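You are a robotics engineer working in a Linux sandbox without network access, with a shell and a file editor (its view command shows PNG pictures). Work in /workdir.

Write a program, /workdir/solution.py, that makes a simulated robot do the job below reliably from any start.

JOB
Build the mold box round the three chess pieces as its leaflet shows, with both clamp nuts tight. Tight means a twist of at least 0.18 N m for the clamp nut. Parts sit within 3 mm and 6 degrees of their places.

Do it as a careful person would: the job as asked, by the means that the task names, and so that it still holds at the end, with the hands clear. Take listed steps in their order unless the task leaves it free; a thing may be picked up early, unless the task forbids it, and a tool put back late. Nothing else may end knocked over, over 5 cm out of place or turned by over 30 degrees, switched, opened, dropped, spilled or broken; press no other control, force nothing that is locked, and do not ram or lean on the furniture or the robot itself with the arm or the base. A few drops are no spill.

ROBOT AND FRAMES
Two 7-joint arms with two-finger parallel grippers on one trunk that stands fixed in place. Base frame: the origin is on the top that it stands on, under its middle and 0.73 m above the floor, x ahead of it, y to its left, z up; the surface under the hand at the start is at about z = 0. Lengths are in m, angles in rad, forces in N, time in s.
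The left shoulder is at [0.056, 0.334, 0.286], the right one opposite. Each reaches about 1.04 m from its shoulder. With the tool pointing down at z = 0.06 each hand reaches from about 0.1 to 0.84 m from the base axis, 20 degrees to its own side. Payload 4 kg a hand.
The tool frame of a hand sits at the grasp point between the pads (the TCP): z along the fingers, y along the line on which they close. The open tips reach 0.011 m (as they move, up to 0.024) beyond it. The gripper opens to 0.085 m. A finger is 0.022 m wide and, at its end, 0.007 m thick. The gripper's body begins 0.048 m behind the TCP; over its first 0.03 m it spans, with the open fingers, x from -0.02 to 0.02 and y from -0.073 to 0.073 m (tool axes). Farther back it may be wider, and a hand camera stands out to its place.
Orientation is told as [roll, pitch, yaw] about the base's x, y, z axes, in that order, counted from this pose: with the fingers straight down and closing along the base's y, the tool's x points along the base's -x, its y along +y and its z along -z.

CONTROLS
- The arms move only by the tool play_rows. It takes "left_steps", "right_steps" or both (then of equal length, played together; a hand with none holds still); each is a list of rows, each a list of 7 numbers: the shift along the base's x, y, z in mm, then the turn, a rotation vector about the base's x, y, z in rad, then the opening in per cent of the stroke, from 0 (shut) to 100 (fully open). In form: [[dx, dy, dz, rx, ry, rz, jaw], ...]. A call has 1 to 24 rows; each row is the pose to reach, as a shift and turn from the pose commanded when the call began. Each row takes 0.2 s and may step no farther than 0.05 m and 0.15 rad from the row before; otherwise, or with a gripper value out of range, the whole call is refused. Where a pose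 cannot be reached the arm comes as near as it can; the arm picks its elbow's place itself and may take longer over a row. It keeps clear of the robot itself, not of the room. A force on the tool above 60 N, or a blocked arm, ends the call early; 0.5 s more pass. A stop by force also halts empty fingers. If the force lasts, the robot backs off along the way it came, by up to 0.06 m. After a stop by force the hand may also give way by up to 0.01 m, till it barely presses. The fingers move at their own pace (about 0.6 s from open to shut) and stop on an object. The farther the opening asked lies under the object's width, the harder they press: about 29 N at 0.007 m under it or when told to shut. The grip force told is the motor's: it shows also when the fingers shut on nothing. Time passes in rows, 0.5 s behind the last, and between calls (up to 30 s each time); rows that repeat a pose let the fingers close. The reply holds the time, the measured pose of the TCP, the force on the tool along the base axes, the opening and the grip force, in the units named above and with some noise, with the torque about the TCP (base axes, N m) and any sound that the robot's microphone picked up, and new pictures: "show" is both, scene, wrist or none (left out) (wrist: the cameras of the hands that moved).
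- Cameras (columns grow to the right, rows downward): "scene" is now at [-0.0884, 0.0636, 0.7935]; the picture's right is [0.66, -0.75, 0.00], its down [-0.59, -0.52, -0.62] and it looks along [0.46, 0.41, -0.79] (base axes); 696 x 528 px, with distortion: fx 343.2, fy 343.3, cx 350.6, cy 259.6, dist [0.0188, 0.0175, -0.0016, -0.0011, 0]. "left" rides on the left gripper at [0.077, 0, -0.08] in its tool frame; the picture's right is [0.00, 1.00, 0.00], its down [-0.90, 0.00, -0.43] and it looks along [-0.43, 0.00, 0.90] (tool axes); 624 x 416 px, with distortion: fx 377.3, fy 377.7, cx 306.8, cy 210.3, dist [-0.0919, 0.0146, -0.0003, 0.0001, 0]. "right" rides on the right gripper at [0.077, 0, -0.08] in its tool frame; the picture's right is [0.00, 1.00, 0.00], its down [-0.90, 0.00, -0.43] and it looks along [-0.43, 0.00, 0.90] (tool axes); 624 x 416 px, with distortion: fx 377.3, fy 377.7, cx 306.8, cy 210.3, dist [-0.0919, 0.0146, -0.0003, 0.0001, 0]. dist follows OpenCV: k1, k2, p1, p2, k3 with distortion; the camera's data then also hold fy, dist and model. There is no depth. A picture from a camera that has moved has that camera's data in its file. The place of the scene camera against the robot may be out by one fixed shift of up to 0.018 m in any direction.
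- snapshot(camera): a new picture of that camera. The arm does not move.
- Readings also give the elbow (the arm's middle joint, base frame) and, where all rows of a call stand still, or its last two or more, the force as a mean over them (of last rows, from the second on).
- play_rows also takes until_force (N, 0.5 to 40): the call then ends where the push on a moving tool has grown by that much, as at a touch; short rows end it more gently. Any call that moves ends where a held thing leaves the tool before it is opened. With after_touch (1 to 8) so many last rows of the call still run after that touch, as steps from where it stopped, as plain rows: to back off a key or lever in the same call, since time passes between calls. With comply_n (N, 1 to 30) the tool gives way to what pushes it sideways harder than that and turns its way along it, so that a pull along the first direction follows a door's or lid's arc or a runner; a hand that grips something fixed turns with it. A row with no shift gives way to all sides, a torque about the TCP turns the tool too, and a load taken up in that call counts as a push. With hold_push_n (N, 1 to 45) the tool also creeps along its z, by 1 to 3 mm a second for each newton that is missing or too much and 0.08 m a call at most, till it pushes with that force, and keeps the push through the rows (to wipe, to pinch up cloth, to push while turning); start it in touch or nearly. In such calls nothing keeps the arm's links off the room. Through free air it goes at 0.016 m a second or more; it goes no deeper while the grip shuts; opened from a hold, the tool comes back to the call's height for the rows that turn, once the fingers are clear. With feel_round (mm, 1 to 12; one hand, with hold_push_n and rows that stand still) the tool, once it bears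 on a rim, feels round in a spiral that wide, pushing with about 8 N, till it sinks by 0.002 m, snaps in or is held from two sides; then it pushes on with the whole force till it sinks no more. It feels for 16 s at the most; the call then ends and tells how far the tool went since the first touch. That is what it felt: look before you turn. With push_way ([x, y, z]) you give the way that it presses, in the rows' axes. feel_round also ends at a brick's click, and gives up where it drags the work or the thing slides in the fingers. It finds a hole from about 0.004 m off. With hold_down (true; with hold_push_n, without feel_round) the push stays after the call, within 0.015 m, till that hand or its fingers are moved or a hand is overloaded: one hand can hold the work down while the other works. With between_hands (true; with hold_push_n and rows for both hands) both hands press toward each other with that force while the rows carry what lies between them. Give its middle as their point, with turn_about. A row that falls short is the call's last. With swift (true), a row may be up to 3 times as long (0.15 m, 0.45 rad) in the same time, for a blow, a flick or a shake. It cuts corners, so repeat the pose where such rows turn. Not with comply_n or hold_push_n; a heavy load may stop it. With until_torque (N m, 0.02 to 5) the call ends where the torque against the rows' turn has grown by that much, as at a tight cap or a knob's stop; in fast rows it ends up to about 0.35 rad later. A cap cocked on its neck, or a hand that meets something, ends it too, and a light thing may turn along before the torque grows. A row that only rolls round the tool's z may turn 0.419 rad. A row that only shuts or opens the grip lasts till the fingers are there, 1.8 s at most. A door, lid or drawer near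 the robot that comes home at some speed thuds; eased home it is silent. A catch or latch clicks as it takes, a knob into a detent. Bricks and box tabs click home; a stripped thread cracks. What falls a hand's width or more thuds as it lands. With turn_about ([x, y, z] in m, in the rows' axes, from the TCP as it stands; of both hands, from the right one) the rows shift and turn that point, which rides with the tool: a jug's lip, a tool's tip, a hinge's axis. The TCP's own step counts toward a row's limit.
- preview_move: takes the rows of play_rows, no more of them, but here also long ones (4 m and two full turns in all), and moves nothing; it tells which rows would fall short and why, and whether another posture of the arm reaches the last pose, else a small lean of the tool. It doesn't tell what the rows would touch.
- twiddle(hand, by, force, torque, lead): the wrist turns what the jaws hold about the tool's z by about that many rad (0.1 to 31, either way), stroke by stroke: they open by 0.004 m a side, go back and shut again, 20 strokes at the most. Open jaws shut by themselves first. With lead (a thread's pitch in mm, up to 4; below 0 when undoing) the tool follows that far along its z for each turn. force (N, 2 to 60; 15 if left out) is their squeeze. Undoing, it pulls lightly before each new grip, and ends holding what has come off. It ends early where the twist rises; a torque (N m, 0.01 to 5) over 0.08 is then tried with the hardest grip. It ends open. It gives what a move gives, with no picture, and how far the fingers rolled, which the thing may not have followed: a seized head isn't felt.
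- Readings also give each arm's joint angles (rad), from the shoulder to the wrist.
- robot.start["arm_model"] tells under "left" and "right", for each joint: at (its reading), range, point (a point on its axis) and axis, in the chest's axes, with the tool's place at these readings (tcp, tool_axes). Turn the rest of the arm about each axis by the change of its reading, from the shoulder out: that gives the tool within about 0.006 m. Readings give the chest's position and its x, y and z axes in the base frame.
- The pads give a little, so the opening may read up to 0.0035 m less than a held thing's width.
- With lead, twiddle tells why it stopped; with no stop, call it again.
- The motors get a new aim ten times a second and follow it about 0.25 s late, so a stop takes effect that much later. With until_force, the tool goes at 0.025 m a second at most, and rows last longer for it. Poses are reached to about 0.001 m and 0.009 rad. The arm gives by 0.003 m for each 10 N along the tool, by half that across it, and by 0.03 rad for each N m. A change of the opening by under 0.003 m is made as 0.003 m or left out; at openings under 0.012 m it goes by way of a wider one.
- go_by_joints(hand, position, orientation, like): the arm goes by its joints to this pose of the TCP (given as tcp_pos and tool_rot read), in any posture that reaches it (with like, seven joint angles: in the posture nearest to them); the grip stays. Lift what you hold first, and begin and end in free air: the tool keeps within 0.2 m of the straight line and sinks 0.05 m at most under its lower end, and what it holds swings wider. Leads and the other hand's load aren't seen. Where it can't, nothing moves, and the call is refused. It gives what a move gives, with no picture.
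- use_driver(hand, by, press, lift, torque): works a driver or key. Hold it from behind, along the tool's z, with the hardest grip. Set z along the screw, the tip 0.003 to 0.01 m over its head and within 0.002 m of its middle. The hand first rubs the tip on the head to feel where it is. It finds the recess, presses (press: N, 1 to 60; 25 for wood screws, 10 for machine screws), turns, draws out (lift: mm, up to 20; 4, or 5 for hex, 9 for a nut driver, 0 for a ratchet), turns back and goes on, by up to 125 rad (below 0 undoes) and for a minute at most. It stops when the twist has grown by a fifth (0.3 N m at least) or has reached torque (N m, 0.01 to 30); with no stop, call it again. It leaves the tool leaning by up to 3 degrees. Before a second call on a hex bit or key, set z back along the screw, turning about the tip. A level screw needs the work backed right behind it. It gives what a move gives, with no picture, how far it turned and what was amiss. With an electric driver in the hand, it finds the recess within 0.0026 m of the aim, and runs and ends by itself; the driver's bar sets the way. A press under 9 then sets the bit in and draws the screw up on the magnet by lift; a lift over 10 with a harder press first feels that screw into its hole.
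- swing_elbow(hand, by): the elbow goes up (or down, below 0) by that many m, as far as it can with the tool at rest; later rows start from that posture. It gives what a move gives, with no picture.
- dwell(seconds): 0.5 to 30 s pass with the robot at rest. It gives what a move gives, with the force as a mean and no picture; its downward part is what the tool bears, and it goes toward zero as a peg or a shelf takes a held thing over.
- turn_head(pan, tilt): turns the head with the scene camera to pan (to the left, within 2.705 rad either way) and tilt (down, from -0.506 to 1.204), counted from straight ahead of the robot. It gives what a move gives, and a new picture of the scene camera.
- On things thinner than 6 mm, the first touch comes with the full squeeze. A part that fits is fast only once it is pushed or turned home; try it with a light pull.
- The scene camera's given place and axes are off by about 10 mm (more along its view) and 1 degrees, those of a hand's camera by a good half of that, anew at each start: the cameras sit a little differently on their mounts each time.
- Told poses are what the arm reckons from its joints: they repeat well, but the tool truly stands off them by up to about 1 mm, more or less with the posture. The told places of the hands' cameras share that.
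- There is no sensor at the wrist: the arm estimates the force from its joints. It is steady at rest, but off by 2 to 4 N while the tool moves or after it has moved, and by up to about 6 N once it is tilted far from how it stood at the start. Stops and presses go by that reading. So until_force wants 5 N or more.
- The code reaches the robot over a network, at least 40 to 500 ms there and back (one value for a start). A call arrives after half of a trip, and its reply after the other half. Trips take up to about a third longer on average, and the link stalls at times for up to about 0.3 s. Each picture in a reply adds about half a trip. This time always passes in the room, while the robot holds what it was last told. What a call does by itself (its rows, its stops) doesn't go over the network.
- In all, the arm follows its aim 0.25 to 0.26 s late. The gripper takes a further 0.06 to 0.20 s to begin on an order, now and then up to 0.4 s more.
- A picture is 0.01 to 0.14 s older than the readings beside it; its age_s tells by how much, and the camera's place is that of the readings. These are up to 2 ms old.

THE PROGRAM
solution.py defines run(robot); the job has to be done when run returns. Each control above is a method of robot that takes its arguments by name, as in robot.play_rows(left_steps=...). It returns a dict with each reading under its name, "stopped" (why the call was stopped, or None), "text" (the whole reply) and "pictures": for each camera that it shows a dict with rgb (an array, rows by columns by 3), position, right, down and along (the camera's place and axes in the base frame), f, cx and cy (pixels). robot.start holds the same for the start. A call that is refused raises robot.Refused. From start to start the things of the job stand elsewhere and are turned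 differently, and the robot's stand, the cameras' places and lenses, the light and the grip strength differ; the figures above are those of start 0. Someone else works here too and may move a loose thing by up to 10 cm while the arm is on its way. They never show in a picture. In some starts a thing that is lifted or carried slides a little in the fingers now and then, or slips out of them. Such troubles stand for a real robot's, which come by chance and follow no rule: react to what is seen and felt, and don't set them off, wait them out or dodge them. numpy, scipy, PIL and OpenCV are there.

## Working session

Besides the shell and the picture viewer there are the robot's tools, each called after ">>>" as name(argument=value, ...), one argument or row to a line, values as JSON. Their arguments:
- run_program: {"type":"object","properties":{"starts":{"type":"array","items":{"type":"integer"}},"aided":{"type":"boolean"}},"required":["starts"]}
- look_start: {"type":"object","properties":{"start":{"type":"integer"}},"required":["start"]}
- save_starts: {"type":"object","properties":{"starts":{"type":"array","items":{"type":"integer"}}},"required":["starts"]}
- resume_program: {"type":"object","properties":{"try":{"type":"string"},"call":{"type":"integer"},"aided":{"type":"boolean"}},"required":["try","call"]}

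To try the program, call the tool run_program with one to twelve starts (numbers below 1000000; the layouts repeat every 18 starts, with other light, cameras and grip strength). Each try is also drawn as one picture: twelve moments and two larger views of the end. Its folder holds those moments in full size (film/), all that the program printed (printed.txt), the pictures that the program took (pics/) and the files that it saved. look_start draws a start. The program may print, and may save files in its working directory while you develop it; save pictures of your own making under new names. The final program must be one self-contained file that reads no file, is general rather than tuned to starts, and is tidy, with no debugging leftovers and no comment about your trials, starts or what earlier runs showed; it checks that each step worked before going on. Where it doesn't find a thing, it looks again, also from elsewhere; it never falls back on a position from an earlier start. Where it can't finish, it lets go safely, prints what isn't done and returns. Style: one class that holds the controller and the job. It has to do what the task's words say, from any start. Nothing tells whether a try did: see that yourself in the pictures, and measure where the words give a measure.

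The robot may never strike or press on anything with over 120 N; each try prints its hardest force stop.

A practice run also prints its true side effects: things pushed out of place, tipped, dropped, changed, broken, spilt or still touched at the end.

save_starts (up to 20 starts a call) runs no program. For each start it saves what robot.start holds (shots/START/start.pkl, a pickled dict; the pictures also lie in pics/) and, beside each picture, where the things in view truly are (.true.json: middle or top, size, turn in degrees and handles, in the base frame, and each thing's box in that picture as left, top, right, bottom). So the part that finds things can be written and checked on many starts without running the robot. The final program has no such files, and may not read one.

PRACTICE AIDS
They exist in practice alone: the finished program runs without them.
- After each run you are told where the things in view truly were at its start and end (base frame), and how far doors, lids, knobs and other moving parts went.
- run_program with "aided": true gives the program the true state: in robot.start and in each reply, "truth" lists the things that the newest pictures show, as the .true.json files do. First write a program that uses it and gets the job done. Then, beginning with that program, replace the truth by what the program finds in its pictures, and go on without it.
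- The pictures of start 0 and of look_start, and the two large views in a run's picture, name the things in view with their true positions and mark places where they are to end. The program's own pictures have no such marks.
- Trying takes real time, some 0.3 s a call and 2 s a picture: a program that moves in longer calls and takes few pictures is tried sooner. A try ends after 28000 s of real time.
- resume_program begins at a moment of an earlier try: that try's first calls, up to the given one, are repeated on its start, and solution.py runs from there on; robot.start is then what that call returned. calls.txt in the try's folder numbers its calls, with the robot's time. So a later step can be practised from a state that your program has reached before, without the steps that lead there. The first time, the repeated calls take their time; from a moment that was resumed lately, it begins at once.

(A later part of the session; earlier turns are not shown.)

>>> run_program(
  starts=[7,8,9,10,11,12,13,14],
  aided=true,
)

```text
start 7: the program ran to its end; ended at 708 s after 307 calls; force stops 0; side effects: none; picture: runs/014_start7/film.png
truly, at the start (base frame, m): mold base middle [0.378, 0.015, 0.049], turned -100.0 degrees; resin rook middle [0.155, -0.151, 0.025], turned 108.0 degrees; resin bishop middle [0.418, -0.313, 0.028], turned 27.0 degrees; resin pawn middle [0.356, -0.145, 0.022], turned 154.0 degrees; corner post middle [0.305, -0.14, 0.035], turned -131.0 degrees; corner post middle [0.195, -0.235, 0.035], turned -8.0 degrees; corner post middle [0.218, -0.114, 0.035], turned 91.0 degrees; corner post middle [0.282, -0.24, 0.035], turned 35.0 degrees; long wall middle [0.375, 0.325, 0.035], turned 0.0 degrees; long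 wall middle [0.375, 0.245, 0.035], turned 0.0 degrees; short wall middle [0.375, 0.285, 0.035], turned 0.0 degrees; short wall middle [0.375, 0.205, 0.035], turned 0.0 degrees; top frame middle [0.23, 0.03, 0.016], turned -90.0 degrees; clamp nut middle [0.106, -0.015, 0.007], turned -118.0 degrees; clamp nut middle [0.235, 0.293, 0.007], turned 151.0 degrees; leaflet middle [0.593, 0.002, 0.133], turned -88.0 degrees
truly, at the end (base frame, m): mold base middle [0.378, 0.015, 0.049], turned -100.0 degrees; resin rook middle [0.176, -0.109, 0.016], turned 165.0 degrees; resin bishop middle [0.376, -0.281, 0.012], turned -92.0 degrees; resin pawn middle [0.369, -0.045, 0.038], turned 146.0 degrees; corner post middle [0.334, -0.113, 0.021], turned 172.0 degrees; corner post middle [0.195, -0.235, 0.035], turned -8.0 degrees; corner post middle [0.24, -0.169, 0.01], turned -8.0 degrees; corner post middle [0.282, -0.24, 0.035], turned 35.0 degrees; long wall middle [0.465, -0.086, 0.003], turned 94.0 degrees; long wall middle [0.377, 0.16, 0.015], turned 0.0 degrees; short wall middle [0.374, 0.236, 0.021], turned 0.0 degrees; short wall middle [0.369, 0.155, 0.012], turned -5.0 degrees; top frame middle [0.23, 0.03, 0.016], turned -90.0 degrees; clamp nut middle [0.106, -0.015, 0.007], turned -118.0 degrees; clamp nut middle [0.323, 0.282, 0.025], turned 120.0 degrees; leaflet middle [0.593, 0.002, 0.133], turned -87.0 degrees
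4 285.1   3.6] [-0.   0.  -0.6] err [-0.6  0.1 -0.4] yaw -1 tilt 0
[274 t643 c47 w473]   shows short wall True [0. 0. 0.] err [-0.6  0.1 -0.4] yaw -1 tilt 0
[277 t649 c47 w479] picked short wall width 0.0048 grip [-0.1 -0.2 72.3] [180.    0.1  -0. ]
[278 t649 c47 w480]    SOUND None [4.712, -4.014] | chest position: [-0.0001, -0.0, 0.2859] | chest axes: [[1.0, 0.0, 0.0], [0.0, 1.0, 0.0], [0.0, 0.0, 1.0]] | head pan, tilt: [-0.75, 1.0] | heard: thud
[278 t650 c47 w480] DROP short wall [0.372 0.194 0.   ]
[279 t653 c47 w481] travel left [0.342 0.154 0.281] [ 0.    0.3  -2.21] J [ 0.81  0.12 -0.01  1.87  0.32  1.22 -1.88]
[280 t653 c47 w482]    fallen [([0.374, 0.236, 0.021], 0.0, 90, [0.018, 0.023]), ([0.369, 0.155, 0.012], -5.0, 71, [-0.001, 0.026])]
[281 t656 c47 w483] travel left [0.397 0.172 0.147] [ 0.   -0.29 -2.6 ] J [ 0.17  0.5  -0.13  1.83 -0.18  1.03 -0.73]
[283 t661 c48 w486] travel left [0.374 0.123 0.147] [-0.   -0.29  1.72] J [ 0.4   0.57 -0.49  1.78  0.46  1.16  0.32]
[286 t665 c48 w489] travel left [0.341 0.138 0.147] [ 0.   -0.29  0.54] J [ 0.38  0.36 -0.6   2.17  0.72  0.8   1.1 ]
[287 t665 c48 w490] plan post (np.float64(0.65), ('left', np.float64(0.0), 0), array([ 0.304, -0.14 ]), array([0.068, 0.036]))
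[289 t670 c48 w492] travel left [ 0.304 -0.14   0.181] [-0.   -0.    0.86] J [ 0.9   0.65 -0.33  1.39  0.22  1.14  1.02]
[290 t670 c49 w493] measure post True [ 305.8 -139.1    0. ] [  -0.   -0. -131.] err [ 0.8  0.9 -0.5] yaw 0 tilt 0
[294 t681 c49 w500]   shows post True [-0.2 -0.6  0.1] err [ 0.5  0.3 -0.4] yaw 0 tilt 0
[297 t688 c49 w504] picked post width 0.02 grip [ 0.1 -0.4 70. ] [ 179.5   -0.2 -180. ]
[298 t688 c49 w507]    SOUND None [4.712, -2.967] | chest position: [-0.0001, -0.0, 0.2859] | chest axes: [[1.0, 0.0, 0.0], [0.0, 1.0, 0.0], [0.0, 0.0, 1.0]] | head pan, tilt: [-0.75, 1.0] | heard: thud
[298 t690 c49 w507] DROP post [ 0.342 -0.109  0.   ]
[299 t693 c49 w508] travel left [ 0.302 -0.079  0.281] [0.   0.3  2.51] J [ 1.25  0.24  0.16  1.72  0.12  0.92 -0.53]
[300 t693 c49 w509]    fallen [([0.334, -0.113, 0.021], 172.0, 70, [-0.001, 0.042])]
[301 t696 c49 w511] travel left [ 0.362 -0.096  0.156] [ 0.   -0.29 -2.6 ] J [ 0.94  0.69  0.27  1.43 -0.49  1.18 -1.04]
[304 t703 c49 w515] travel left [ 0.306 -0.13   0.156] [ 0.   -0.29  0.54] J [ 1.09  0.7  -0.27  1.42  0.5   1.18  1.07]
[306 t708 c49 w517] travel left [ 0.351 -0.141  0.156] [ 0.   -0.29  2.11] J [ 1.01  0.94 -0.02  0.9   0.02  1.6   0.  ]
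[307 t708 c49 w518] end

start 8: the program ran to its end; ended at 539 s after 236 calls; force stops 0; side effects: none; picture: runs/014_start8/film.png
truly, at the start (base frame, m): mold base middle [0.388, 0.059, 0.049], turned -70.0 degrees; resin rook middle [0.256, -0.231, 0.025], turned -46.0 degrees; resin bishop middle [0.456, -0.114, 0.028], turned 176.0 degrees; resin pawn middle [0.322, -0.232, 0.022], turned -4.0 degrees; corner post middle [0.298, -0.166, 0.035], turned 30.0 degrees; corner post middle [0.205, -0.192, 0.035], turned 179.0 degrees; corner post middle [0.448, -0.182, 0.035], turned -169.0 degrees; corner post middle [0.394, -0.224, 0.035], turned -18.0 degrees; long wall middle [0.375, 0.325, 0.035], turned 0.0 degrees; long wall middle [0.375, 0.245, 0.035], turned 0.0 degrees; short wall middle [0.375, 0.285, 0.035], turned 0.0 degrees; short wall middle [0.375, 0.205, 0.035], turned 0.0 degrees; top frame middle [0.225, 0.011, 0.016], turned -92.0 degrees; clamp nut middle [0.255, 0.287, 0.007], turned 94.0 degrees; clamp nut middle [0.111, 0.079, 0.007], turned -131.0 degrees; leaflet middle [0.599, 0.051, 0.133], turned -88.0 degrees
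truly, at the end (base frame, m): mold base middle [0.388, 0.059, 0.049], turned -70.0 degrees; resin rook middle [0.215, -0.13, 0.016], turned -75.0 degrees; resin bishop middle [0.456, -0.114, 0.028], turned 176.0 degrees; resin pawn middle [0.314, -0.079, 0.01], turned -68.0 degrees; corner post middle [0.319, -0.057, 0.01], turned -82.0 degrees; corner post middle [0.184, -0.19, 0.035], turned -170.0 degrees; corner post middle [0.448, -0.182, 0.035], turned -169.0 degrees; corner post middle [0.394, -0.224, 0.035], turned -18.0 degrees; long wall middle [0.375, 0.325, 0.035], turned 0.0 degrees; long wall middle [0.431, 0.139, 0.017], turned -40.0 degrees; short wall middle [0.375, 0.285, 0.035], turned 0.0 degrees; short wall middle [0.375, 0.208, 0.035], turned 0.0 degrees; top frame middle [0.223, 0.011, 0.016], turned -93.0 degrees; clamp nut middle [0.333, 0.138, 0.023], turned 104.0 degrees; clamp nut middle [0.111, 0.079, 0.007], turned -131.0 degrees; cracked grey wheel middle [0.26, -0.48, 0.005], turned -90.0 degrees
24] J [ 1.14  0.66 -0.21  1.48  0.49  1.06  1.34]
[202 t468 c40 w355] travel right [0.341 0.169 0.158] [ 0.   -0.29 -1.81] J [1.11 0.99 0.04 0.78 0.04 1.66 0.25]
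[203 t468 c40 w356] plan long wall (np.float64(1.25), ('left', np.float64(0.0), 1), array([0.375, 0.323]), array([0.   , 0.036]))
[205 t479 c40 w363] unwind right [-1.539  0.223  0.089  1.239 -0.019  1.684  0.028]
[208 t486 c40 w367] travel left [0.375 0.323 0.181] [ 0.   -0.    3.13] J [-0.52  0.25 -0.64  2.09  0.19  0.86 -0.22]
[209 t486 c40 w368] measure long wall True [375.7 323.8   3.6] [-0.   0.  -0.7] err [ 0.7 -1.1 -0.4] yaw -1 tilt 0
[212 t492 c41 w372]   shows long wall True [0. 0. 0.] err [ 0.7 -1.1 -0.4] yaw -1 tilt 0
[215 t498 c41 w378] picked long wall width 0.0048 grip [ 0.4  0.1 69.3] [-179.7    0.2    0.3]
[216 t498 c41 w381]    SOUND None 4.363, -3.316] | chest position: [-0.0001, -0.0, 0.2858] | chest axes: [[1.0, 0.0, 0.0], [0.0, 1.0, 0.0], [0.0, 0.0, 1.0]] | head pan, tilt: [-0.749, 1.0] | heard: thud
[216 t500 c41 w381] DROP long wall [0.39  0.245 0.   ]
[218 t505 c41 w385] travel left [0.378 0.197 0.281] [ 0.    0.31 -1.81] J [ 0.23  0.23 -0.5   1.77  0.39  1.34 -2.18]
[219 t505 c41 w385]    fallen [([0.375, 0.325, 0.035], 0.0, 0, [0.004, 0.066])]
[221 t511 c41 w389] travel left [0.394 0.351 0.17 ] [ 0.   -0.29 -2.21] J [-0.43  0.42 -0.26  1.88 -0.11  1.08 -0.69]
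[224 t517 c41 w392] travel left [0.392 0.297 0.17 ] [ 0.   -0.29  2.11] J [-0.05  0.43 -0.45  1.9   0.4   1.12  0.43]
[227 t521 c41 w395] travel left [0.356 0.299 0.17 ] [ 0.   -0.29  0.94] J [-0.21  0.2  -0.69  2.27  0.61  0.77  1.28]
[228 t521 c42 w397] plan short wall (np.float64(1.67), ('left', np.float64(-0.17453292519943295), 1), array([0.375, 0.284]), array([0.068, 0.   ]))
[229 t527 c42 w400] travel left [0.378 0.284 0.184] [ 0.   -0.17  3.13] J [-0.08  0.33 -0.26  1.92  0.07  1.07 -0.2 ]
[230 t527 c42 w401] measure short wall True [373.8 281.9   3.6] [-0.   0.  -0.7] err [-1.2 -3.1 -0.4] yaw -1 tilt 0
[233 t533 c42 w405]   shows short wall False [0. 0. 0.] err [-1.2 -3.1 -0.4] yaw -1 tilt 0
the short wall is not where it was
[234 t535 c43 w408] plan post (np.float64(0.71), ('left', np.float64(0.0), 0), array([ 0.2  , -0.193]), array([-0.068,  0.036]))
[235 t539 c43 w410] travel left [ 0.2   -0.193  0.181] [0.   0.   2.72] J [ 1.07  0.7  -0.42  1.33  0.29  1.18 -1.1 ]
[236 t539 c44 w411] measure post False [ 199.8 -193.2   -0. ] [  0.    0.  155.6] err [15.8 -3.2 -0.5] yaw -34 tilt 0
[236 t539 c44 w411] end

start 9: the program ran to its end; ended at 14 s after 5 calls; force stops 0; side effects: none; picture: runs/014_start9/film.png
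truly, at the start (base frame, m): mold base middle [0.358, 0.035, 0.049], turned -84.0 degrees; resin rook middle [0.46, -0.304, 0.025], turned 4.0 degrees; resin bishop middle [0.393, -0.304, 0.028], turned -145.0 degrees; resin pawn middle [0.144, -0.258, 0.022], turned -151.0 degrees; corner post middle [0.456, 0.0, 0.035], turned -162.0 degrees; corner post middle [0.454, -0.114, 0.035], turned 26.0 degrees; corner post middle [0.099, -0.005, 0.035], turned -63.0 degrees; corner post middle [0.278, -0.186, 0.035], turned -22.0 degrees; long wall middle [0.375, 0.325, 0.035], turned 0.0 degrees; long wall middle [0.375, 0.245, 0.035], turned 0.0 degrees; short wall middle [0.375, 0.285, 0.035], turned 0.0 degrees; short wall middle [0.375, 0.205, 0.035], turned 0.0 degrees; top frame middle [0.23, 0.03, 0.016], turned -90.0 degrees; clamp nut middle [0.326, 0.378, 0.007], turned 133.0 degrees; clamp nut middle [0.236, 0.178, 0.007], turned 16.0 degrees; leaflet middle [0.596, 0.028, 0.133], turned -92.0 degrees
truly, at the end (base frame, m): mold base middle [0.358, 0.035, 0.049], turned -84.0 degrees; resin rook middle [0.46, -0.304, 0.025], turned 4.0 degrees; resin bishop middle [0.393, -0.304, 0.028], turned -145.0 degrees; resin pawn middle [0.144, -0.258, 0.022], turned -151.0 degrees; corner post middle [0.456, 0.0, 0.035], turned -162.0 degrees; corner post middle [0.454, -0.114, 0.035], turned 26.0 degrees; corner post middle [0.099, -0.005, 0.035], turned -63.0 degrees; corner post middle [0.278, -0.186, 0.035], turned -22.0 degrees; long wall middle [0.375, 0.325, 0.035], turned 0.0 degrees; long wall middle [0.375, 0.245, 0.035], turned 0.0 degrees; short wall middle [0.375, 0.285, 0.035], turned 0.0 degrees; short wall middle [0.375, 0.205, 0.035],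 turned 0.0 degrees; top frame middle [0.23, 0.03, 0.016], turned -90.0 degrees; clamp nut middle [0.326, 0.378, 0.007], turned 133.0 degrees; clamp nut middle [0.236, 0.178, 0.007], turned 16.0 degrees; leaflet middle [0.596, 0.028, 0.133], turned -92.0 degrees
wall 22:38:06
[  2 t10 c0 w6] unwind left [-1.562  0.22   0.058  1.246 -0.01   1.676  0.021]
Traceback (most recent call last):
  File "solution.py", line 908, in call
    reply = getattr(self.robot, control)(**arguments)
  File "solution.py", line 1691, in f
    reply = getattr(s.r, name)(**k); s.note(reply)
Refused: it found no way there; nothing moved

The above exception was the direct cause of the following exception:

Traceback (most recent call last):
  File "solution.py", line 1776, in run
    try: _S.job.run()
         ~~~~~~~~~~^^
  File "solution.py", line 1782, in _run
    self.get_bearings(); self.survey()
    ~~~~~~~~~~~~~~~~~^^
  File "solution.py", line 1717, in new
    t = _time.process_time(); r = old(self, *a, **k); _S.cpu += _time.process_time() - _time.process_time()
                                  ~~~^^^^^^^^^^^^^^^
  File "solution.py", line 1157, in get_bearings
    self.park(hand)
    ~~~~~~~~~^^^^^^
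  File "solution.py", line 1040, in park
    self.unwind(hand, goal)
    ~~~~~~~~~~~^^^^^^^^^^^^
  File "solution.py", line 1717, in new
    t = _time.process_time(); r = old(self, *a, **k); _S.cpu += _time.process_time() - _time.process_time()
                                  ~~~^^^^^^^^^^^^^^^
  File "solution.py", line 1017, in unwind
    self.go_by_joints(hand, self.resting_pose(hand, bearings[1], 0.4, bearings[1] + np.pi))
    ~~~~~~~~~~~~~~~~~^^^^^^^^^^^^^^^^^^^^^^^^^^^^^^^^^^^^^^^^^^^^^^^^^^^^^^^^^^^^^^^^^^^^^^
  File "solution.py", line 1006, in go_by_joints
    self.call("go_by_joints", hand=hand, position=pose[:3, 3].tolist(), orientation=tool_angles(pose).tolist(),
    ~~~~~~~~~^^^^^^^^^^^^^^^^^^^^^^^^^^^^^^^^^^^^^^^^^^^^^^^^^^^^^^^^^^^^^^^^^^^^^^^^^^^^^^^^^^^^^^^^^^^^^^^^^^
  File "solution.py", line 910, in call
    raise RuntimeError(f"{control} was refused: {refusal}") from refusal
RuntimeError: go_by_joints was refused: it found no way there; nothing moved
[  5 t14 c0 w8] end

start 10: the program ran to its end; ended at 656 s after 272 calls; force stops 0; side effects: none; picture: runs/014_start10/film.png
truly, at the start (base frame, m): mold base middle [0.408, 0.05, 0.049], turned -92.0 degrees; resin rook middle [0.309, -0.201, 0.025], turned 29.0 degrees; resin bishop middle [0.387, -0.153, 0.028], turned -168.0 degrees; resin pawn middle [0.144, -0.204, 0.022], turned 149.0 degrees; corner post middle [0.24, -0.288, 0.035], turned 50.0 degrees; corner post middle [0.465, -0.171, 0.035], turned 170.0 degrees; corner post middle [0.113, -0.13, 0.035], turned 167.0 degrees; corner post middle [0.109, -0.05, 0.035], turned -135.0 degrees; long wall middle [0.375, 0.325, 0.035], turned 0.0 degrees; long wall middle [0.375, 0.245, 0.035], turned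 0.0 degrees; short wall middle [0.375, 0.285, 0.035], turned 0.0 degrees; short wall middle [0.375, 0.205, 0.035], turned 0.0 degrees; top frame middle [0.259, 0.011, 0.016], turned -87.0 degrees; clamp nut middle [0.133, 0.196, 0.007], turned 38.0 degrees; clamp nut middle [0.129, 0.112, 0.007], turned -2.0 degrees; leaflet middle [0.591, -0.038, 0.133], turned -89.0 degrees
truly, at the end (base frame, m): mold base middle [0.408, 0.05, 0.049], turned -92.0 degrees; resin rook middle [0.329, -0.247, 0.025], turned 43.0 degrees; resin bishop middle [0.328, -0.212, 0.012], turned -78.0 degrees; resin pawn middle [0.383, -0.112, 0.01], turned 133.0 degrees; corner post middle [0.421, -0.159, 0.01], turned 27.0 degrees; corner post middle [0.466, -0.171, 0.035], turned 169.0 degrees; corner post middle [0.431, 0.048, 0.026], turned 83.0 degrees; corner post middle [0.109, -0.05, 0.035], turned -135.0 degrees; long wall middle [0.412, 0.225, 0.026], turned -28.0 degrees; long wall middle [0.391, 0.207, 0.021], turned 9.0 degrees; short wall middle [0.322, -0.048, 0.016], turned -89.0 degrees; short wall middle [0.422, -0.011, 0.019], turned 1.0 degrees; top frame middle [0.258, 0.011, 0.016], turned -88.0 degrees; clamp nut middle [0.133, 0.196, 0.007], turned 38.0 degrees; clamp nut middle [0.321, -0.006, 0.013], turned 20.0 degrees; leaflet middle [0.591, -0.038, 0.133], turned -89.0 degrees
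 0.06  0.86 -0.22]
[233 t566 c40 w429] measure short wall True [375.3 282.5   4. ] [0.  0.  0.7] err [ 0.3 -5.5 -0. ] yaw 1 tilt 7
[236 t572 c41 w433]   shows short wall True [0. 0. 0.] err [ 0.3 -5.5 -0. ] yaw 1 tilt 7
[239 t578 c41 w438] picked short wall width 0.0047 grip [-1.   0.2 72.5] [-180.    -0.1   -0.2]
[240 t581 c41 w441] DROP short wall [ 0.406 -0.019  0.   ]
[241 t583 c41 w443] travel left [ 0.358 -0.007  0.281] [0.   0.31 2.9 ] J [ 0.75  0.22 -0.29  1.76  0.34  0.97 -0.94]
[242 t583 c41 w443]    fallen [([0.322, -0.048, 0.016], -89.0, 62, [-0.001, 0.033]), ([0.422, -0.011, 0.019], 1.0, 90, [0.016, 0.021])]
[243 t588 c41 w445] travel left [0.43  0.02  0.154] [ 0.   -0.29 -1.81] J [ 0.44  0.52 -0.1   1.74 -0.32  0.82 -1.64]
[247 t597 c41 w451] travel left [ 0.403 -0.037  0.154] [ 0.   -0.29  0.94] J [ 0.81  0.69 -0.3   1.46  0.5   1.19  0.92]
[249 t602 c41 w454] travel left [ 0.448 -0.03   0.154] [ 0.   -0.3   2.51] J [ 0.71  0.88 -0.04  1.03 -0.    1.52 -0.1 ]
[250 t602 c42 w455] plan post (np.float64(0.74), ('left', np.float64(0.0), 1), array([ 0.24 , -0.286]), array([0.068, 0.036]))
[251 t605 c42 w457] travel left [ 0.24  -0.286  0.181] [ 0.   -0.    2.45] J [ 1.28  0.9  -0.    0.84  0.    1.39 -0.6 ]
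[252 t605 c43 w459] measure post True [ 238.7 -288.1   -0.1] [ 0.  -0.  51.2] err [-1.3 -0.1 -0.6] yaw 1 tilt 0
[255 t611 c43 w462]   shows post True [ 0.4 -0.2 -0.2] err [-1.  -0.3 -0.9] yaw 1 tilt 0
[258 t618 c43 w467] picked post width 0.0199 grip [ 0.3  0.1 69.8] [179.8  -0.1 -89.7]
[259 t618 c43 w469]    SOUND None .538, -3.142] | chest position: [-0.0002, -0.0, 0.286] | chest axes: [[1.0, 0.0, 0.0], [0.0, 1.0, 0.0], [0.0, 0.0, 1.0]] | head pan, tilt: [-0.752, 1.002] | heard: thud
[259 t621 c43 w469] DROP post [ 0.388 -0.09   0.   ]
[260 t623 c43 w471] travel left [ 0.348 -0.061  0.281] [0.   0.3  2.51] J [ 1.03  0.26  0.03  1.7   0.14  0.91 -0.44]
[261 t623 c43 w471]    fallen [([0.421, -0.159, 0.01], 27.0, 90, [0.0, 0.02]), ([0.431, 0.048, 0.026], 83.0, 90, [0.016, 0.036])]
[262 t628 c43 w474] travel left [ 0.429 -0.128  0.145] [ 0.   -0.29 -1.81] J [ 0.92  0.71  0.29  1.44 -0.56  0.96 -1.72]
[265 t637 c43 w479] travel left [ 0.389 -0.164  0.145] [ 0.   -0.29  0.15] J [ 0.94  0.78 -0.35  1.32  0.61  1.08  1.51]
[268 t648 c43 w485] unwind left [-1.559  0.222  0.058  1.241 -0.009  1.679  0.016]
[271 t655 c43 w489] travel right [ 0.438 -0.187  0.145] [ 0.   -0.29  2.11] J [-0.15  0.55 -0.44  1.81 -0.07  0.92 -1.23]
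[272 t655 c43 w489] end

start 11: the program ran to its end; ended at 572 s after 215 calls; force stops 0; side effects: none; picture: runs/014_start11/film.png
truly, at the start (base frame, m): mold base middle [0.355, 0.031, 0.049], turned -91.0 degrees; resin rook middle [0.217, -0.143, 0.025], turned -64.0 degrees; resin bishop middle [0.322, -0.183, 0.028], turned 112.0 degrees; resin pawn middle [0.322, -0.285, 0.022], turned -135.0 degrees; corner post middle [0.437, -0.111, 0.035], turned -97.0 degrees; corner post middle [0.446, -0.181, 0.035], turned -89.0 degrees; corner post middle [0.063, -0.14, 0.035], turned -164.0 degrees; corner post middle [0.136, -0.15, 0.035], turned 46.0 degrees; long wall middle [0.375, 0.325, 0.035], turned 0.0 degrees; long wall middle [0.375, 0.245, 0.035], turned 0.0 degrees; short wall middle [0.375, 0.285, 0.035], turned 0.0 degrees; short wall middle [0.375, 0.205, 0.035], turned 0.0 degrees; top frame middle [0.23, 0.03, 0.016], turned -90.0 degrees; clamp nut middle [0.08, 0.076, 0.007], turned 145.0 degrees; clamp nut middle [0.46, -0.006, 0.007], turned -59.0 degrees; leaflet middle [0.596, -0.013, 0.133], turned -92.0 degrees
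truly, at the end (base frame, m): mold base middle [0.355, 0.031, 0.049], turned -91.0 degrees; resin rook middle [0.318, -0.27, 0.016], turned -66.0 degrees; resin bishop middle [0.337, -0.184, 0.028], turned 123.0 degrees; resin pawn middle [0.326, -0.29, 0.022], turned -138.0 degrees; corner post middle [0.009, -0.124, 0.01], turned -92.0 degrees; corner post middle [0.031, -0.17, 0.01], turned -71.0 degrees; long wall middle [0.346, 0.241, 0.021], turned 0.0 degrees; long wall middle [0.445, 0.112, 0.012], turned -68.0 degrees; short wall middle [0.357, -0.008, 0.019], turned -1.0 degrees; short wall middle [0.349, 0.175, 0.02], turned 6.0 degrees; top frame middle [0.23, 0.03, 0.016], turned -90.0 degrees; clamp nut middle [0.08, 0.076, 0.007], turned 145.0 degrees; clamp nut middle [0.435, 0.024, 0.007], turned -53.0 degrees; small thumb nut middle [0.278, -0.63, 0.084], turned -90.0 degrees; cracked grey wheel middle [0.26, -0.48, 0.005], turned -90.0 degrees; black wheel middle [0.278, -0.63, 0.059], turned -90.0 degrees
 1.0, 0.0], [0.0, 0.0, 1.0]] | head pan, tilt: [-0.749, 0.998] | heard: thud
[182 t498 c39 w376] DROP long wall [0.383 0.188 0.   ]
[184 t504 c39 w379] travel left [0.354 0.148 0.281] [ 0.    0.3  -2.21] J [ 0.33  0.19 -0.58  1.82  0.42  1.28 -1.99]
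[185 t504 c39 w380]    fallen [([0.346, 0.241, 0.021], 0.0, 90, [0.018, 0.023])]
[187 t509 c39 w384] travel left [0.378 0.246 0.156] [ 0.   -0.29 -2.99] J [-0.14  0.49 -0.44  1.86  0.09  1.1  -0.48]
[190 t516 c39 w388] travel left [0.351 0.209 0.156] [-0.   -0.29  1.72] J [ 0.34  0.39 -0.34  2.    0.38  1.03  0.51]
[193 t524 c39 w393] travel left [0.354 0.272 0.156] [ 0.   -0.29 -1.81] J [ 0.06  0.27  0.2   2.17 -0.44  0.87 -0.88]
[194 t524 c39 w394] plan short wall (np.float64(1.36), ('left', np.float64(0.0), 1), array([0.376, 0.285]), array([0.068, 0.   ]))
[195 t528 c39 w397] travel left [0.376 0.285 0.184] [-0.   -0.    3.14] J [ 0.14  0.19  0.    2.09  0.    0.86 -0.14]
[196 t528 c40 w398] measure short wall True [375.5 285.    4. ] [ 0.   0.  -0.1] err [ 0.5 -0.   0. ] yaw -0 tilt 0
[199 t535 c40 w402]   shows short wall True [0. 0. 0.] err [ 0.5 -0.   0. ] yaw -0 tilt 0
[202 t543 c40 w407] picked short wall width 0.0049 grip [-0.3  0.2 72.7] [-179.9    0.4    0.3]
[203 t543 c40 w410]    SOUND None 887, -3.142] | chest position: [-0.0, -0.0001, 0.2857] | chest axes: [[1.0, 0.0, 0.0], [0.0, 1.0, 0.0], [0.0, 0.0, 1.0]] | head pan, tilt: [-0.749, 0.998] | heard: thud
[203 t546 c40 w410] DROP short wall [ 0.354 -0.037  0.   ]
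[204 t549 c40 w412] travel left [ 0.306 -0.025  0.281] [0.   0.31 2.9 ] J [ 1.02  0.19 -0.13  1.78  0.31  1.   -1.05]
[205 t549 c40 w412]    fallen [([0.357, -0.008, 0.019], -1.0, 90, [0.016, 0.021]), ([0.349, 0.175, 0.02], 6.0, 93, [0.016, 0.024])]
[206 t553 c40 w415] travel left [0.376 0.018 0.154] [ 0.   -0.29 -2.21] J [ 0.57  0.5  -0.    1.78 -0.37  0.92 -1.27]
[208 t559 c40 w418] travel left [ 0.362 -0.04   0.154] [-0.   -0.29  1.72] J [ 0.75  0.77 -0.4   1.32  0.37  1.4   0.22]
[211 t566 c41 w423] travel left [ 0.325 -0.013  0.154] [ 0.   -0.29  0.15] J [ 0.82  0.46 -0.4   1.91  0.64  0.83  1.37]
[212 t566 c41 w424] plan post (np.float64(0.68), ('left', np.float64(0.0), 1), array([ 0.055, -0.162]), array([ 0.068, -0.036]))
[214 t572 c41 w427] travel left [ 0.055 -0.162  0.181] [-0.    0.    0.25] J [ 1.32  0.59 -0.42  1.53  0.26  1.08  1.09]
[215 t572 c42 w429] measure post False [  54.9 -162.1   -0. ] [ -0.   -0.  -75.4] err [23.9  8.  24.5] yaw -4 tilt 90
[215 t572 c42 w429] end

start 12: the program ran to its end; ended at 658 s after 261 calls; force stops 0; side effects: none; picture: runs/014_start12/film.png
truly, at the start (base frame, m): mold base middle [0.367, 0.045, 0.049], turned -94.0 degrees; resin rook middle [0.358, -0.168, 0.025], turned 84.0 degrees; resin bishop middle [0.255, -0.125, 0.028], turned -83.0 degrees; resin pawn middle [0.588, -0.251, 0.022], turned 90.0 degrees; corner post middle [0.534, -0.232, 0.035], turned 28.0 degrees; corner post middle [0.208, -0.185, 0.035], turned 40.0 degrees; corner post middle [0.461, -0.191, 0.035], turned -155.0 degrees; corner post middle [0.145, -0.01, 0.035], turned 150.0 degrees; long wall middle [0.375, 0.325, 0.035], turned 0.0 degrees; long wall middle [0.375, 0.245, 0.035], turned 0.0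 degrees; short wall middle [0.375, 0.285, 0.035], turned 0.0 degrees; short wall middle [0.375, 0.205, 0.035], turned 0.0 degrees; top frame middle [0.23, 0.03, 0.016], turned -90.0 degrees; clamp nut middle [0.396, -0.11, 0.007], turned 71.0 degrees; clamp nut middle [0.118, 0.078, 0.007], turned 115.0 degrees; leaflet middle [0.592, 0.039, 0.133], turned -90.0 degrees
truly, at the end (base frame, m): 
 array([0.375, 0.284]), array([0.068, 0.   ]))
[225 t581 c39 w427] travel left [0.375 0.284 0.184] [-0.   -0.    3.14] J [ 0.    0.19 -0.16  2.09  0.04  0.86 -0.19]
[226 t581 c40 w428] measure short wall True [375.4 284.6   4. ] [ 0.   0.  -0.2] err [ 0.4 -0.4  0. ] yaw -0 tilt 0
[229 t587 c40 w432]   shows short wall True [0. 0. 0.] err [ 0.4 -0.4  0. ] yaw -0 tilt 0
[232 t594 c40 w438] picked short wall width 0.0048 grip [ 0.1 -0.7 73.4] [-179.8   -0.    -0. ]
[233 t597 c40 w440] DROP short wall [0.366 0.065 0.   ]
[234 t599 c40 w442] travel left [0.318 0.057 0.281] [ 0.    0.3  -2.99] J [ 0.77  0.12 -0.3   1.88  0.36  1.07 -1.38]
[235 t599 c40 w442]    fallen [([0.375, 0.285, 0.035], 0.0, 0, [0.004, 0.066])]
[236 t602 c40 w444] travel left [0.403 0.302 0.17 ] [ 0.   -0.29 -2.6 ] J [-0.02  0.43  0.04  1.83 -0.17  1.14 -0.4 ]
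[238 t607 c40 w447] travel left [0.392 0.257 0.17 ] [ 0.   -0.29  2.11] J [ 0.18  0.44 -0.28  1.86  0.31  1.13  0.41]
[241 t614 c41 w451] travel left [0.37  0.317 0.17 ] [ 0.   -0.3  -1.42] J [-0.05  0.22  0.26  2.18 -0.48  0.86 -1.08]
[242 t614 c41 w453] plan post (np.float64(0.8), ('left', np.float64(0.0), 0), array([ 0.146, -0.01 ]), array([-0.068,  0.036]))
[243 t621 c41 w456] travel left [ 0.146 -0.01   0.181] [-0.    0.    2.62] J [ 0.95  0.3  -0.47  2.    0.18  0.88 -0.99]
[244 t621 c42 w457] measure post True [144.6 -10.1   0. ] [ -0.   -0.  149.9] err [-0.3 -0.1 -0.5] yaw -0 tilt 0
[247 t627 c42 w461]   shows post True [ 0.3 -0.1 -0. ] err [-0.1 -0.2 -0.5] yaw -0 tilt 0
[250 t635 c42 w467] picked post width 0.02 grip [-0.4 -0.4 70. ] [ 179.9   -0.1 -179.6]
[251 t635 c42 w469]    SOUND None : [4.887, -3.84] | chest position: [0.0001, 0.0, 0.2859] | chest axes: [[1.0, 0.0, 0.0], [0.0, 1.0, 0.0], [0.0, 0.0, 1.0]] | head pan, tilt: [-0.749, 1.0] | heard: thud
[251 t638 c42 w469] DROP post [0.35  0.084 0.   ]
[252 t640 c42 w471] travel left [0.308 0.058 0.281] [ 0.    0.31 -2.6 ] J [ 0.9   0.18 -0.22  1.8   0.37  1.22 -1.8 ]
[253 t640 c42 w472]    fallen [([0.292, -0.016, 0.01], -173.0, 90, [0.0, 0.02]), ([0.145, -0.01, 0.035], 150.0, 0, [0.0, 0.069])]
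[254 t644 c42 w473] travel left [0.32  0.001 0.145] [ 0.   -0.29 -2.6 ] J [ 0.49  0.54 -0.3   1.79 -0.17  0.92 -1.19]
[257 t651 c42 w478] travel left [ 0.284 -0.047  0.145] [-0.   -0.29  1.33] J [ 0.99  0.66 -0.28  1.54  0.36  1.23  0.41]
[260 t657 c42 w482] travel left [ 0.261 -0.008  0.145] [ 0.   -0.29 -0.24] J [ 0.87  0.37 -0.44  2.11  0.71  0.66  1.54]
[261 t657 c42 w482] end

start 13: the program ran to its end; ended at 618 s after 233 calls; force stops 0; side effects: none; picture: runs/014_start13/film.png
truly, at the start (base frame, m): mold base middle [0.317, 0.357, 0.049], turned -83.0 degrees; resin rook middle [0.279, 0.147, 0.025], turned 0.0 degrees; resin bishop middle [0.216, 0.122, 0.028], turned -22.0 degrees; resin pawn middle [0.227, 0.062, 0.022], turned -154.0 degrees; corner post middle [0.092, 0.434, 0.035], turned -74.0 degrees; corner post middle [0.127, 0.131, 0.035], turned -110.0 degrees; corner post middle [0.342, 0.16, 0.035], turned -158.0 degrees; corner post middle [0.045, 0.243, 0.035], turned -178.0 degrees; long wall middle [0.325, 0.675, 0.035], turned 0.0 degrees; long wall middle [0.325, 0.595, 0.035], turned 0.0 degrees; short wall middle [0.325, 0.635, 0.035], turned 0.0 degrees; short wall middle [0.325, 0.555, 0.035], turned 0.0 degrees; top frame middle [0.18, 0.38, 0.016], turned -90.0 degrees; clamp nut middle [0.183, 0.57, 0.007], turned 106.0 degrees; clamp nut middle [0.174, 0.707, 0.007], turned 125.0 degrees; cracked grey wheel middle [0.21, -0.13, 0.005], turned -90.0 degrees
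truly, at the end (base frame, m): mold base middle [0.317, 0.357, 0.049], turned -83.0 degrees; resin rook middle [0.279, 0.078, 0.025], turned 31.0 degrees; resin bishop middle [0.144, 0.151, 0.012], turned -145.0 degrees; resin pawn middle [0.227, 0.062, 0.022], turned -154.0 degrees; corner post middle [0.242, 0.319, 0.028], turned -20.0 degrees; corner post middle [0.406, 0.086, 0.01], turned -2.0 degrees; corner post middle [0.045, 0.243, 0.035], turned -178.0 degrees; long wall middle [0.366, 0.335, 0.019], turned 11.0 degrees; long wall middle [0.292, 0.327, 0.022], turned 10.0 degrees; short wall middle [0.42, 0.491, 0.003], turned 87.0 degrees; short wall middle [0.325, 0.553, 0.035], turned 0.0 degrees; top frame middle [0.173, 0.38, 0.016], turned -93.0 degrees; leaflet middle [0.537, 0.323, 0.133], turned -93.0 degrees
truly, parts that move: brown flat box left front ear turns from 90 (shut) to 0 (open) degrees: -0 at the start, -0 to -0 on the way, -0 at the end; brown flat box inner wall turns from 90 (shut) to 0 (open) degrees: -0 at the start, -0 to -0 on the way, -0 at the end; brown flat box wall top turns from 90 (shut) to 0 (open) degrees: -0 at the start, -0 to -0 on the way, -0 at the end; brown flat box front wall turns from 90 (shut) to 0 (open) degrees: -0 at the start, -0 to -0 on the way, -0 at the end
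  -179.8] err [ 0.8 41.6 -0.4] yaw -180 tilt 5
[194 t509 c42 w383]   shows short wall True [0. 0. 0.] err [ 0.8 41.6 -0.4] yaw -180 tilt 5
[197 t516 c42 w390] picked short wall width 0.0047 grip [ 0.3 -0.2 71.9] [180.    0.  179.6]
[198 t516 c42 w393]    SOUND None of: [3.491, -2.793] | chest position: [0.0, -0.0, 0.2858] | chest axes: [[1.0, 0.0, 0.0], [0.0, 1.0, 0.0], [0.0, 0.0, 1.0]] | head pan, tilt: [-0.75, 1.0] | heard: thud
[198 t520 c42 w393] DROP short wall [0.326 0.289 0.   ]
[199 t524 c42 w395] travel left [0.333 0.241 0.281] [ 0.    0.31 -1.42] J [ 0.28  0.14 -0.32  1.86  0.27  1.37 -2.41]
[200 t524 c42 w396]    fallen [([0.42, 0.491, 0.003], 87.0, 90, [0.0, 0.005])]
[201 t528 c42 w398] travel left [0.415 0.523 0.138] [ 0.   -0.3  -1.42] J [-0.82  0.55 -0.18  1.78 -0.2   0.98 -0.94]
[205 t539 c43 w405] travel left [0.412 0.46  0.138] [-0.   -0.29  1.33] J [-0.59  0.41 -0.59  2.13  0.8   0.75  1.23]
[208 t550 c43 w413] travel left [0.389 0.499 0.138] [ 0.   -0.29 -0.24] J [-0.5   0.29  0.21  2.23 -0.61  0.52 -1.69]
[209 t550 c44 w414] plan post (np.float64(1.45), ('right', np.float64(0.0), 0), array([0.128, 0.131]), array([ 0.068, -0.036]))
[211 t562 c44 w421] unwind left [-1.55   0.22   0.086  1.244 -0.021  1.681  0.028]
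[215 t574 c44 w427] travel right [0.128 0.131 0.181] [ 0.  -0.  -1.9] J [ 1.1   0.55 -0.5   1.62  0.3   1.05 -0.45]
[216 t574 c44 w429] measure post True [127.7 131.7  -0. ] [   0.    -0.  -110.3] err [ 0.7  0.7 -0.5] yaw -0 tilt 0
[219 t581 c44 w433]   shows post True [ 0.  -0.1 -0.3] err [ 0.7  0.7 -0.8] yaw 0 tilt 0
[222 t589 c44 w438] picked post width 0.0199 grip [-0.4 -0.6 69.5] [ 179.7    0.1 -179.7]
[223 t589 c44 w443]    SOUND None of: [5.061, -1.396] | chest position: [0.0, -0.0, 0.2858] | chest axes: [[1.0, 0.0, 0.0], [0.0, 1.0, 0.0], [0.0, 0.0, 1.0]] | head pan, tilt: [-0.75, 1.0] | heard: thud
[223 t593 c44 w443] DROP post [0.286 0.282 0.   ]
[225 t599 c44 w446] travel right [0.294 0.233 0.281] [ 0.    0.31 -1.42] J [ 0.84  0.61 -0.46  1.2   0.12  1.12  0.49]
[226 t599 c45 w447]    fallen [([0.242, 0.319, 0.028], -20.0, 86, [0.014, 0.041])]
[228 t607 c45 w451] travel right [0.259 0.291 0.163] [ 0.   -0.29  2.11] J [ 1.2   0.81  0.1   1.15 -0.36  1.04 -2.  ]
[230 t612 c45 w454] travel right [0.233 0.307 0.146] [ 0.    0.01 -2.21] J [ 1.26  1.   -0.14  0.78  0.12  1.37 -0.42]
[232 t617 c45 w457] travel right [0.257 0.315 0.146] [-0.    0.01 -0.24] J [ 1.14  1.08 -0.48  0.65  0.41  1.46  1.47]
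[233 t617 c45 w458] end

start 14: the program ran to its end; ended at 642 s after 290 calls; force stops 0; side effects: none; picture: runs/014_start14/film.png
truly, at the start (base frame, m): mold base middle [0.392, 0.016, 0.049], turned -89.0 degrees; resin rook middle [0.118, -0.1, 0.025], turned -96.0 degrees; resin bishop middle [0.305, -0.231, 0.028], turned -61.0 degrees; resin pawn middle [0.389, -0.14, 0.022], turned 29.0 degrees; corner post middle [0.392, -0.316, 0.035], turned 118.0 degrees; corner post middle [0.179, -0.19, 0.035], turned 68.0 degrees; corner post middle [0.24, -0.263, 0.035], turned 64.0 degrees; corner post middle [0.229, -0.126, 0.035], turned -102.0 degrees; long wall middle [0.375, 0.325, 0.035], turned 0.0 degrees; long wall middle [0.375, 0.245, 0.035], turned 0.0 degrees; short wall middle [0.375, 0.285, 0.035], turned 0.0 degrees; short wall middle [0.375, 0.205, 0.035], turned 0.0 degrees; top frame middle [0.23, 0.03, 0.016], turned -90.0 degrees; clamp nut middle [0.118, 0.025, 0.007], turned -74.0 degrees; clamp nut middle [0.223, 0.2, 0.007], turned 115.0 degrees; leaflet middle [0.599, 0.042, 0.133], turned -92.0 degrees
truly, at the end (base frame, m): mold base middle [0.392, 0.016, 0.049], turned -89.0 degrees; resin rook middle [0.162, -0.055, 0.025], turned 27.0 degrees; resin bishop middle [0.302, -0.371, 0.012], turned 24.0 degrees; resin pawn middle [0.435, -0.199, 0.01], turned 35.0 degrees; corner post middle [0.392, -0.316, 0.035], turned 118.0 degrees; corner post middle [0.186, -0.146, 0.01], turned 87.0 degrees; corner post middle [0.24, -0.263, 0.035], turned 64.0 degrees; corner post middle [0.28, -0.132, 0.01], turned -100.0 degrees; long wall middle [0.374, 0.328, 0.035], turned 0.0 degrees; long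 wall middle [0.363, 0.166, 0.012], turned -1.0 degrees; short wall middle [0.375, 0.285, 0.035], turned 0.0 degrees; short wall middle [0.39, -0.034, 0.019], turned 1.0 degrees; top frame middle [0.23, 0.03, 0.016], turned -90.0 degrees; clamp nut middle [0.118, 0.025, 0.007], turned -74.0 degrees; clamp nut middle [0.392, 0.142, 0.02], turned 144.0 degrees; cracked grey wheel middle [0.26, -0.48, 0.005], turned -90.0 degrees
 0.02  0.21 -0.46  1.78  0.35  1.37 -2.31]
[255 t566 c43 w432]    fallen [([0.374, 0.328, 0.035], 0.0, 7, [0.004, 0.066])]
[257 t570 c44 w434] travel left [0.393 0.354 0.17 ] [ 0.   -0.29 -2.21] J [-0.59  0.45 -0.46  1.88 -0.02  1.07 -0.79]
[260 t577 c44 w439] travel left [0.391 0.3   0.17 ] [ 0.   -0.29  2.11] J [0.3  0.38 0.05 1.92 0.21 1.07 0.65]
[262 t581 c44 w441] travel left [0.355 0.302 0.17 ] [ 0.   -0.29  0.94] J [ 0.26  0.14 -0.16  2.29  0.5   0.7   1.41]
[263 t581 c44 w442] plan short wall (np.float64(1.42), ('left', np.float64(0.0), 1), array([0.374, 0.286]), array([0.068, 0.   ]))
[264 t586 c44 w445] travel left [0.374 0.286 0.184] [-0.   -0.   -3.14] J [ 0.27  0.18  0.15  2.1  -0.03  0.86 -0.1 ]
[265 t586 c45 w446] measure short wall True [373.  287.8   4.4] [0.  0.  0.2] err [-2.   2.8  0.4] yaw 0 tilt 0
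[268 t592 c45 w449]   shows short wall False [0. 0. 0.] err [-2.   2.8  0.4] yaw 0 tilt 0
the short wall is not where it was
[269 t594 c45 w451] plan post (np.float64(0.66), ('left', np.float64(0.0), 1), array([ 0.179, -0.19 ]), array([0.068, 0.036]))
[270 t598 c45 w453] travel left [ 0.179 -0.19   0.181] [-0.   -0.    2.76] J [ 1.3   0.64 -0.08  1.38  0.05  1.13 -1.01]
[271 t598 c46 w454] measure post True [ 179.3 -188.9   -0. ] [-0.  -0.  67.9] err [ 0.3  1.1 -0.5] yaw -0 tilt 0
[274 t603 c46 w458]   shows post True [-0.3  0.2  0.1] err [ 0.   1.3 -0.4] yaw 0 tilt 0
[277 t609 c46 w462] picked post width 0.02 grip [-0.4  0.2 69.2] [-179.9   -0.4  -90.1]
[278 t609 c46 w463]    SOUND None  of: [4.712, -2.967] | chest position: [0.0, 0.0, 0.2857] | chest axes: [[1.0, 0.0, 0.0], [0.0, 1.0, 0.0], [0.0, 0.0, 1.0]] | head pan, tilt: [-0.75, 1.0] | heard: thud
[278 t611 c46 w463] DROP post [ 0.305 -0.12   0.   ]
[279 t613 c46 w465] travel left [ 0.265 -0.09   0.281] [0.   0.3  2.51] J [ 1.16  0.23 -0.09  1.73  0.24  0.94 -0.73]
[280 t613 c46 w465]    fallen [([0.186, -0.146, 0.01], 87.0, 90, [0.0, 0.02])]
[281 t617 c46 w468] travel left [ 0.214 -0.129  0.145] [ 0.   -0.29 -2.6 ] J [ 1.04  0.58 -0.03  1.67 -0.36  0.92 -1.38]
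[284 t626 c47 w474] unwind left [ 1.555  0.201 -0.003  1.271  0.     1.676 -0.002]
[285 t630 c47 w476] travel left [ 0.154 -0.151  0.145] [ 0.   -0.29  0.15] J [ 1.47  0.62 -0.13  1.6   0.42  1.02  1.17]
[288 t639 c47 w481] unwind left [ 1.258  0.195  0.01   1.276 -0.003  1.67   0.009]
[289 t642 c47 w483] travel left [ 0.203 -0.174  0.145] [ 0.   -0.29  2.11] J [ 1.27  0.86  0.04  1.1  -0.09  1.47 -0.19]
[290 t642 c48 w483] end
```

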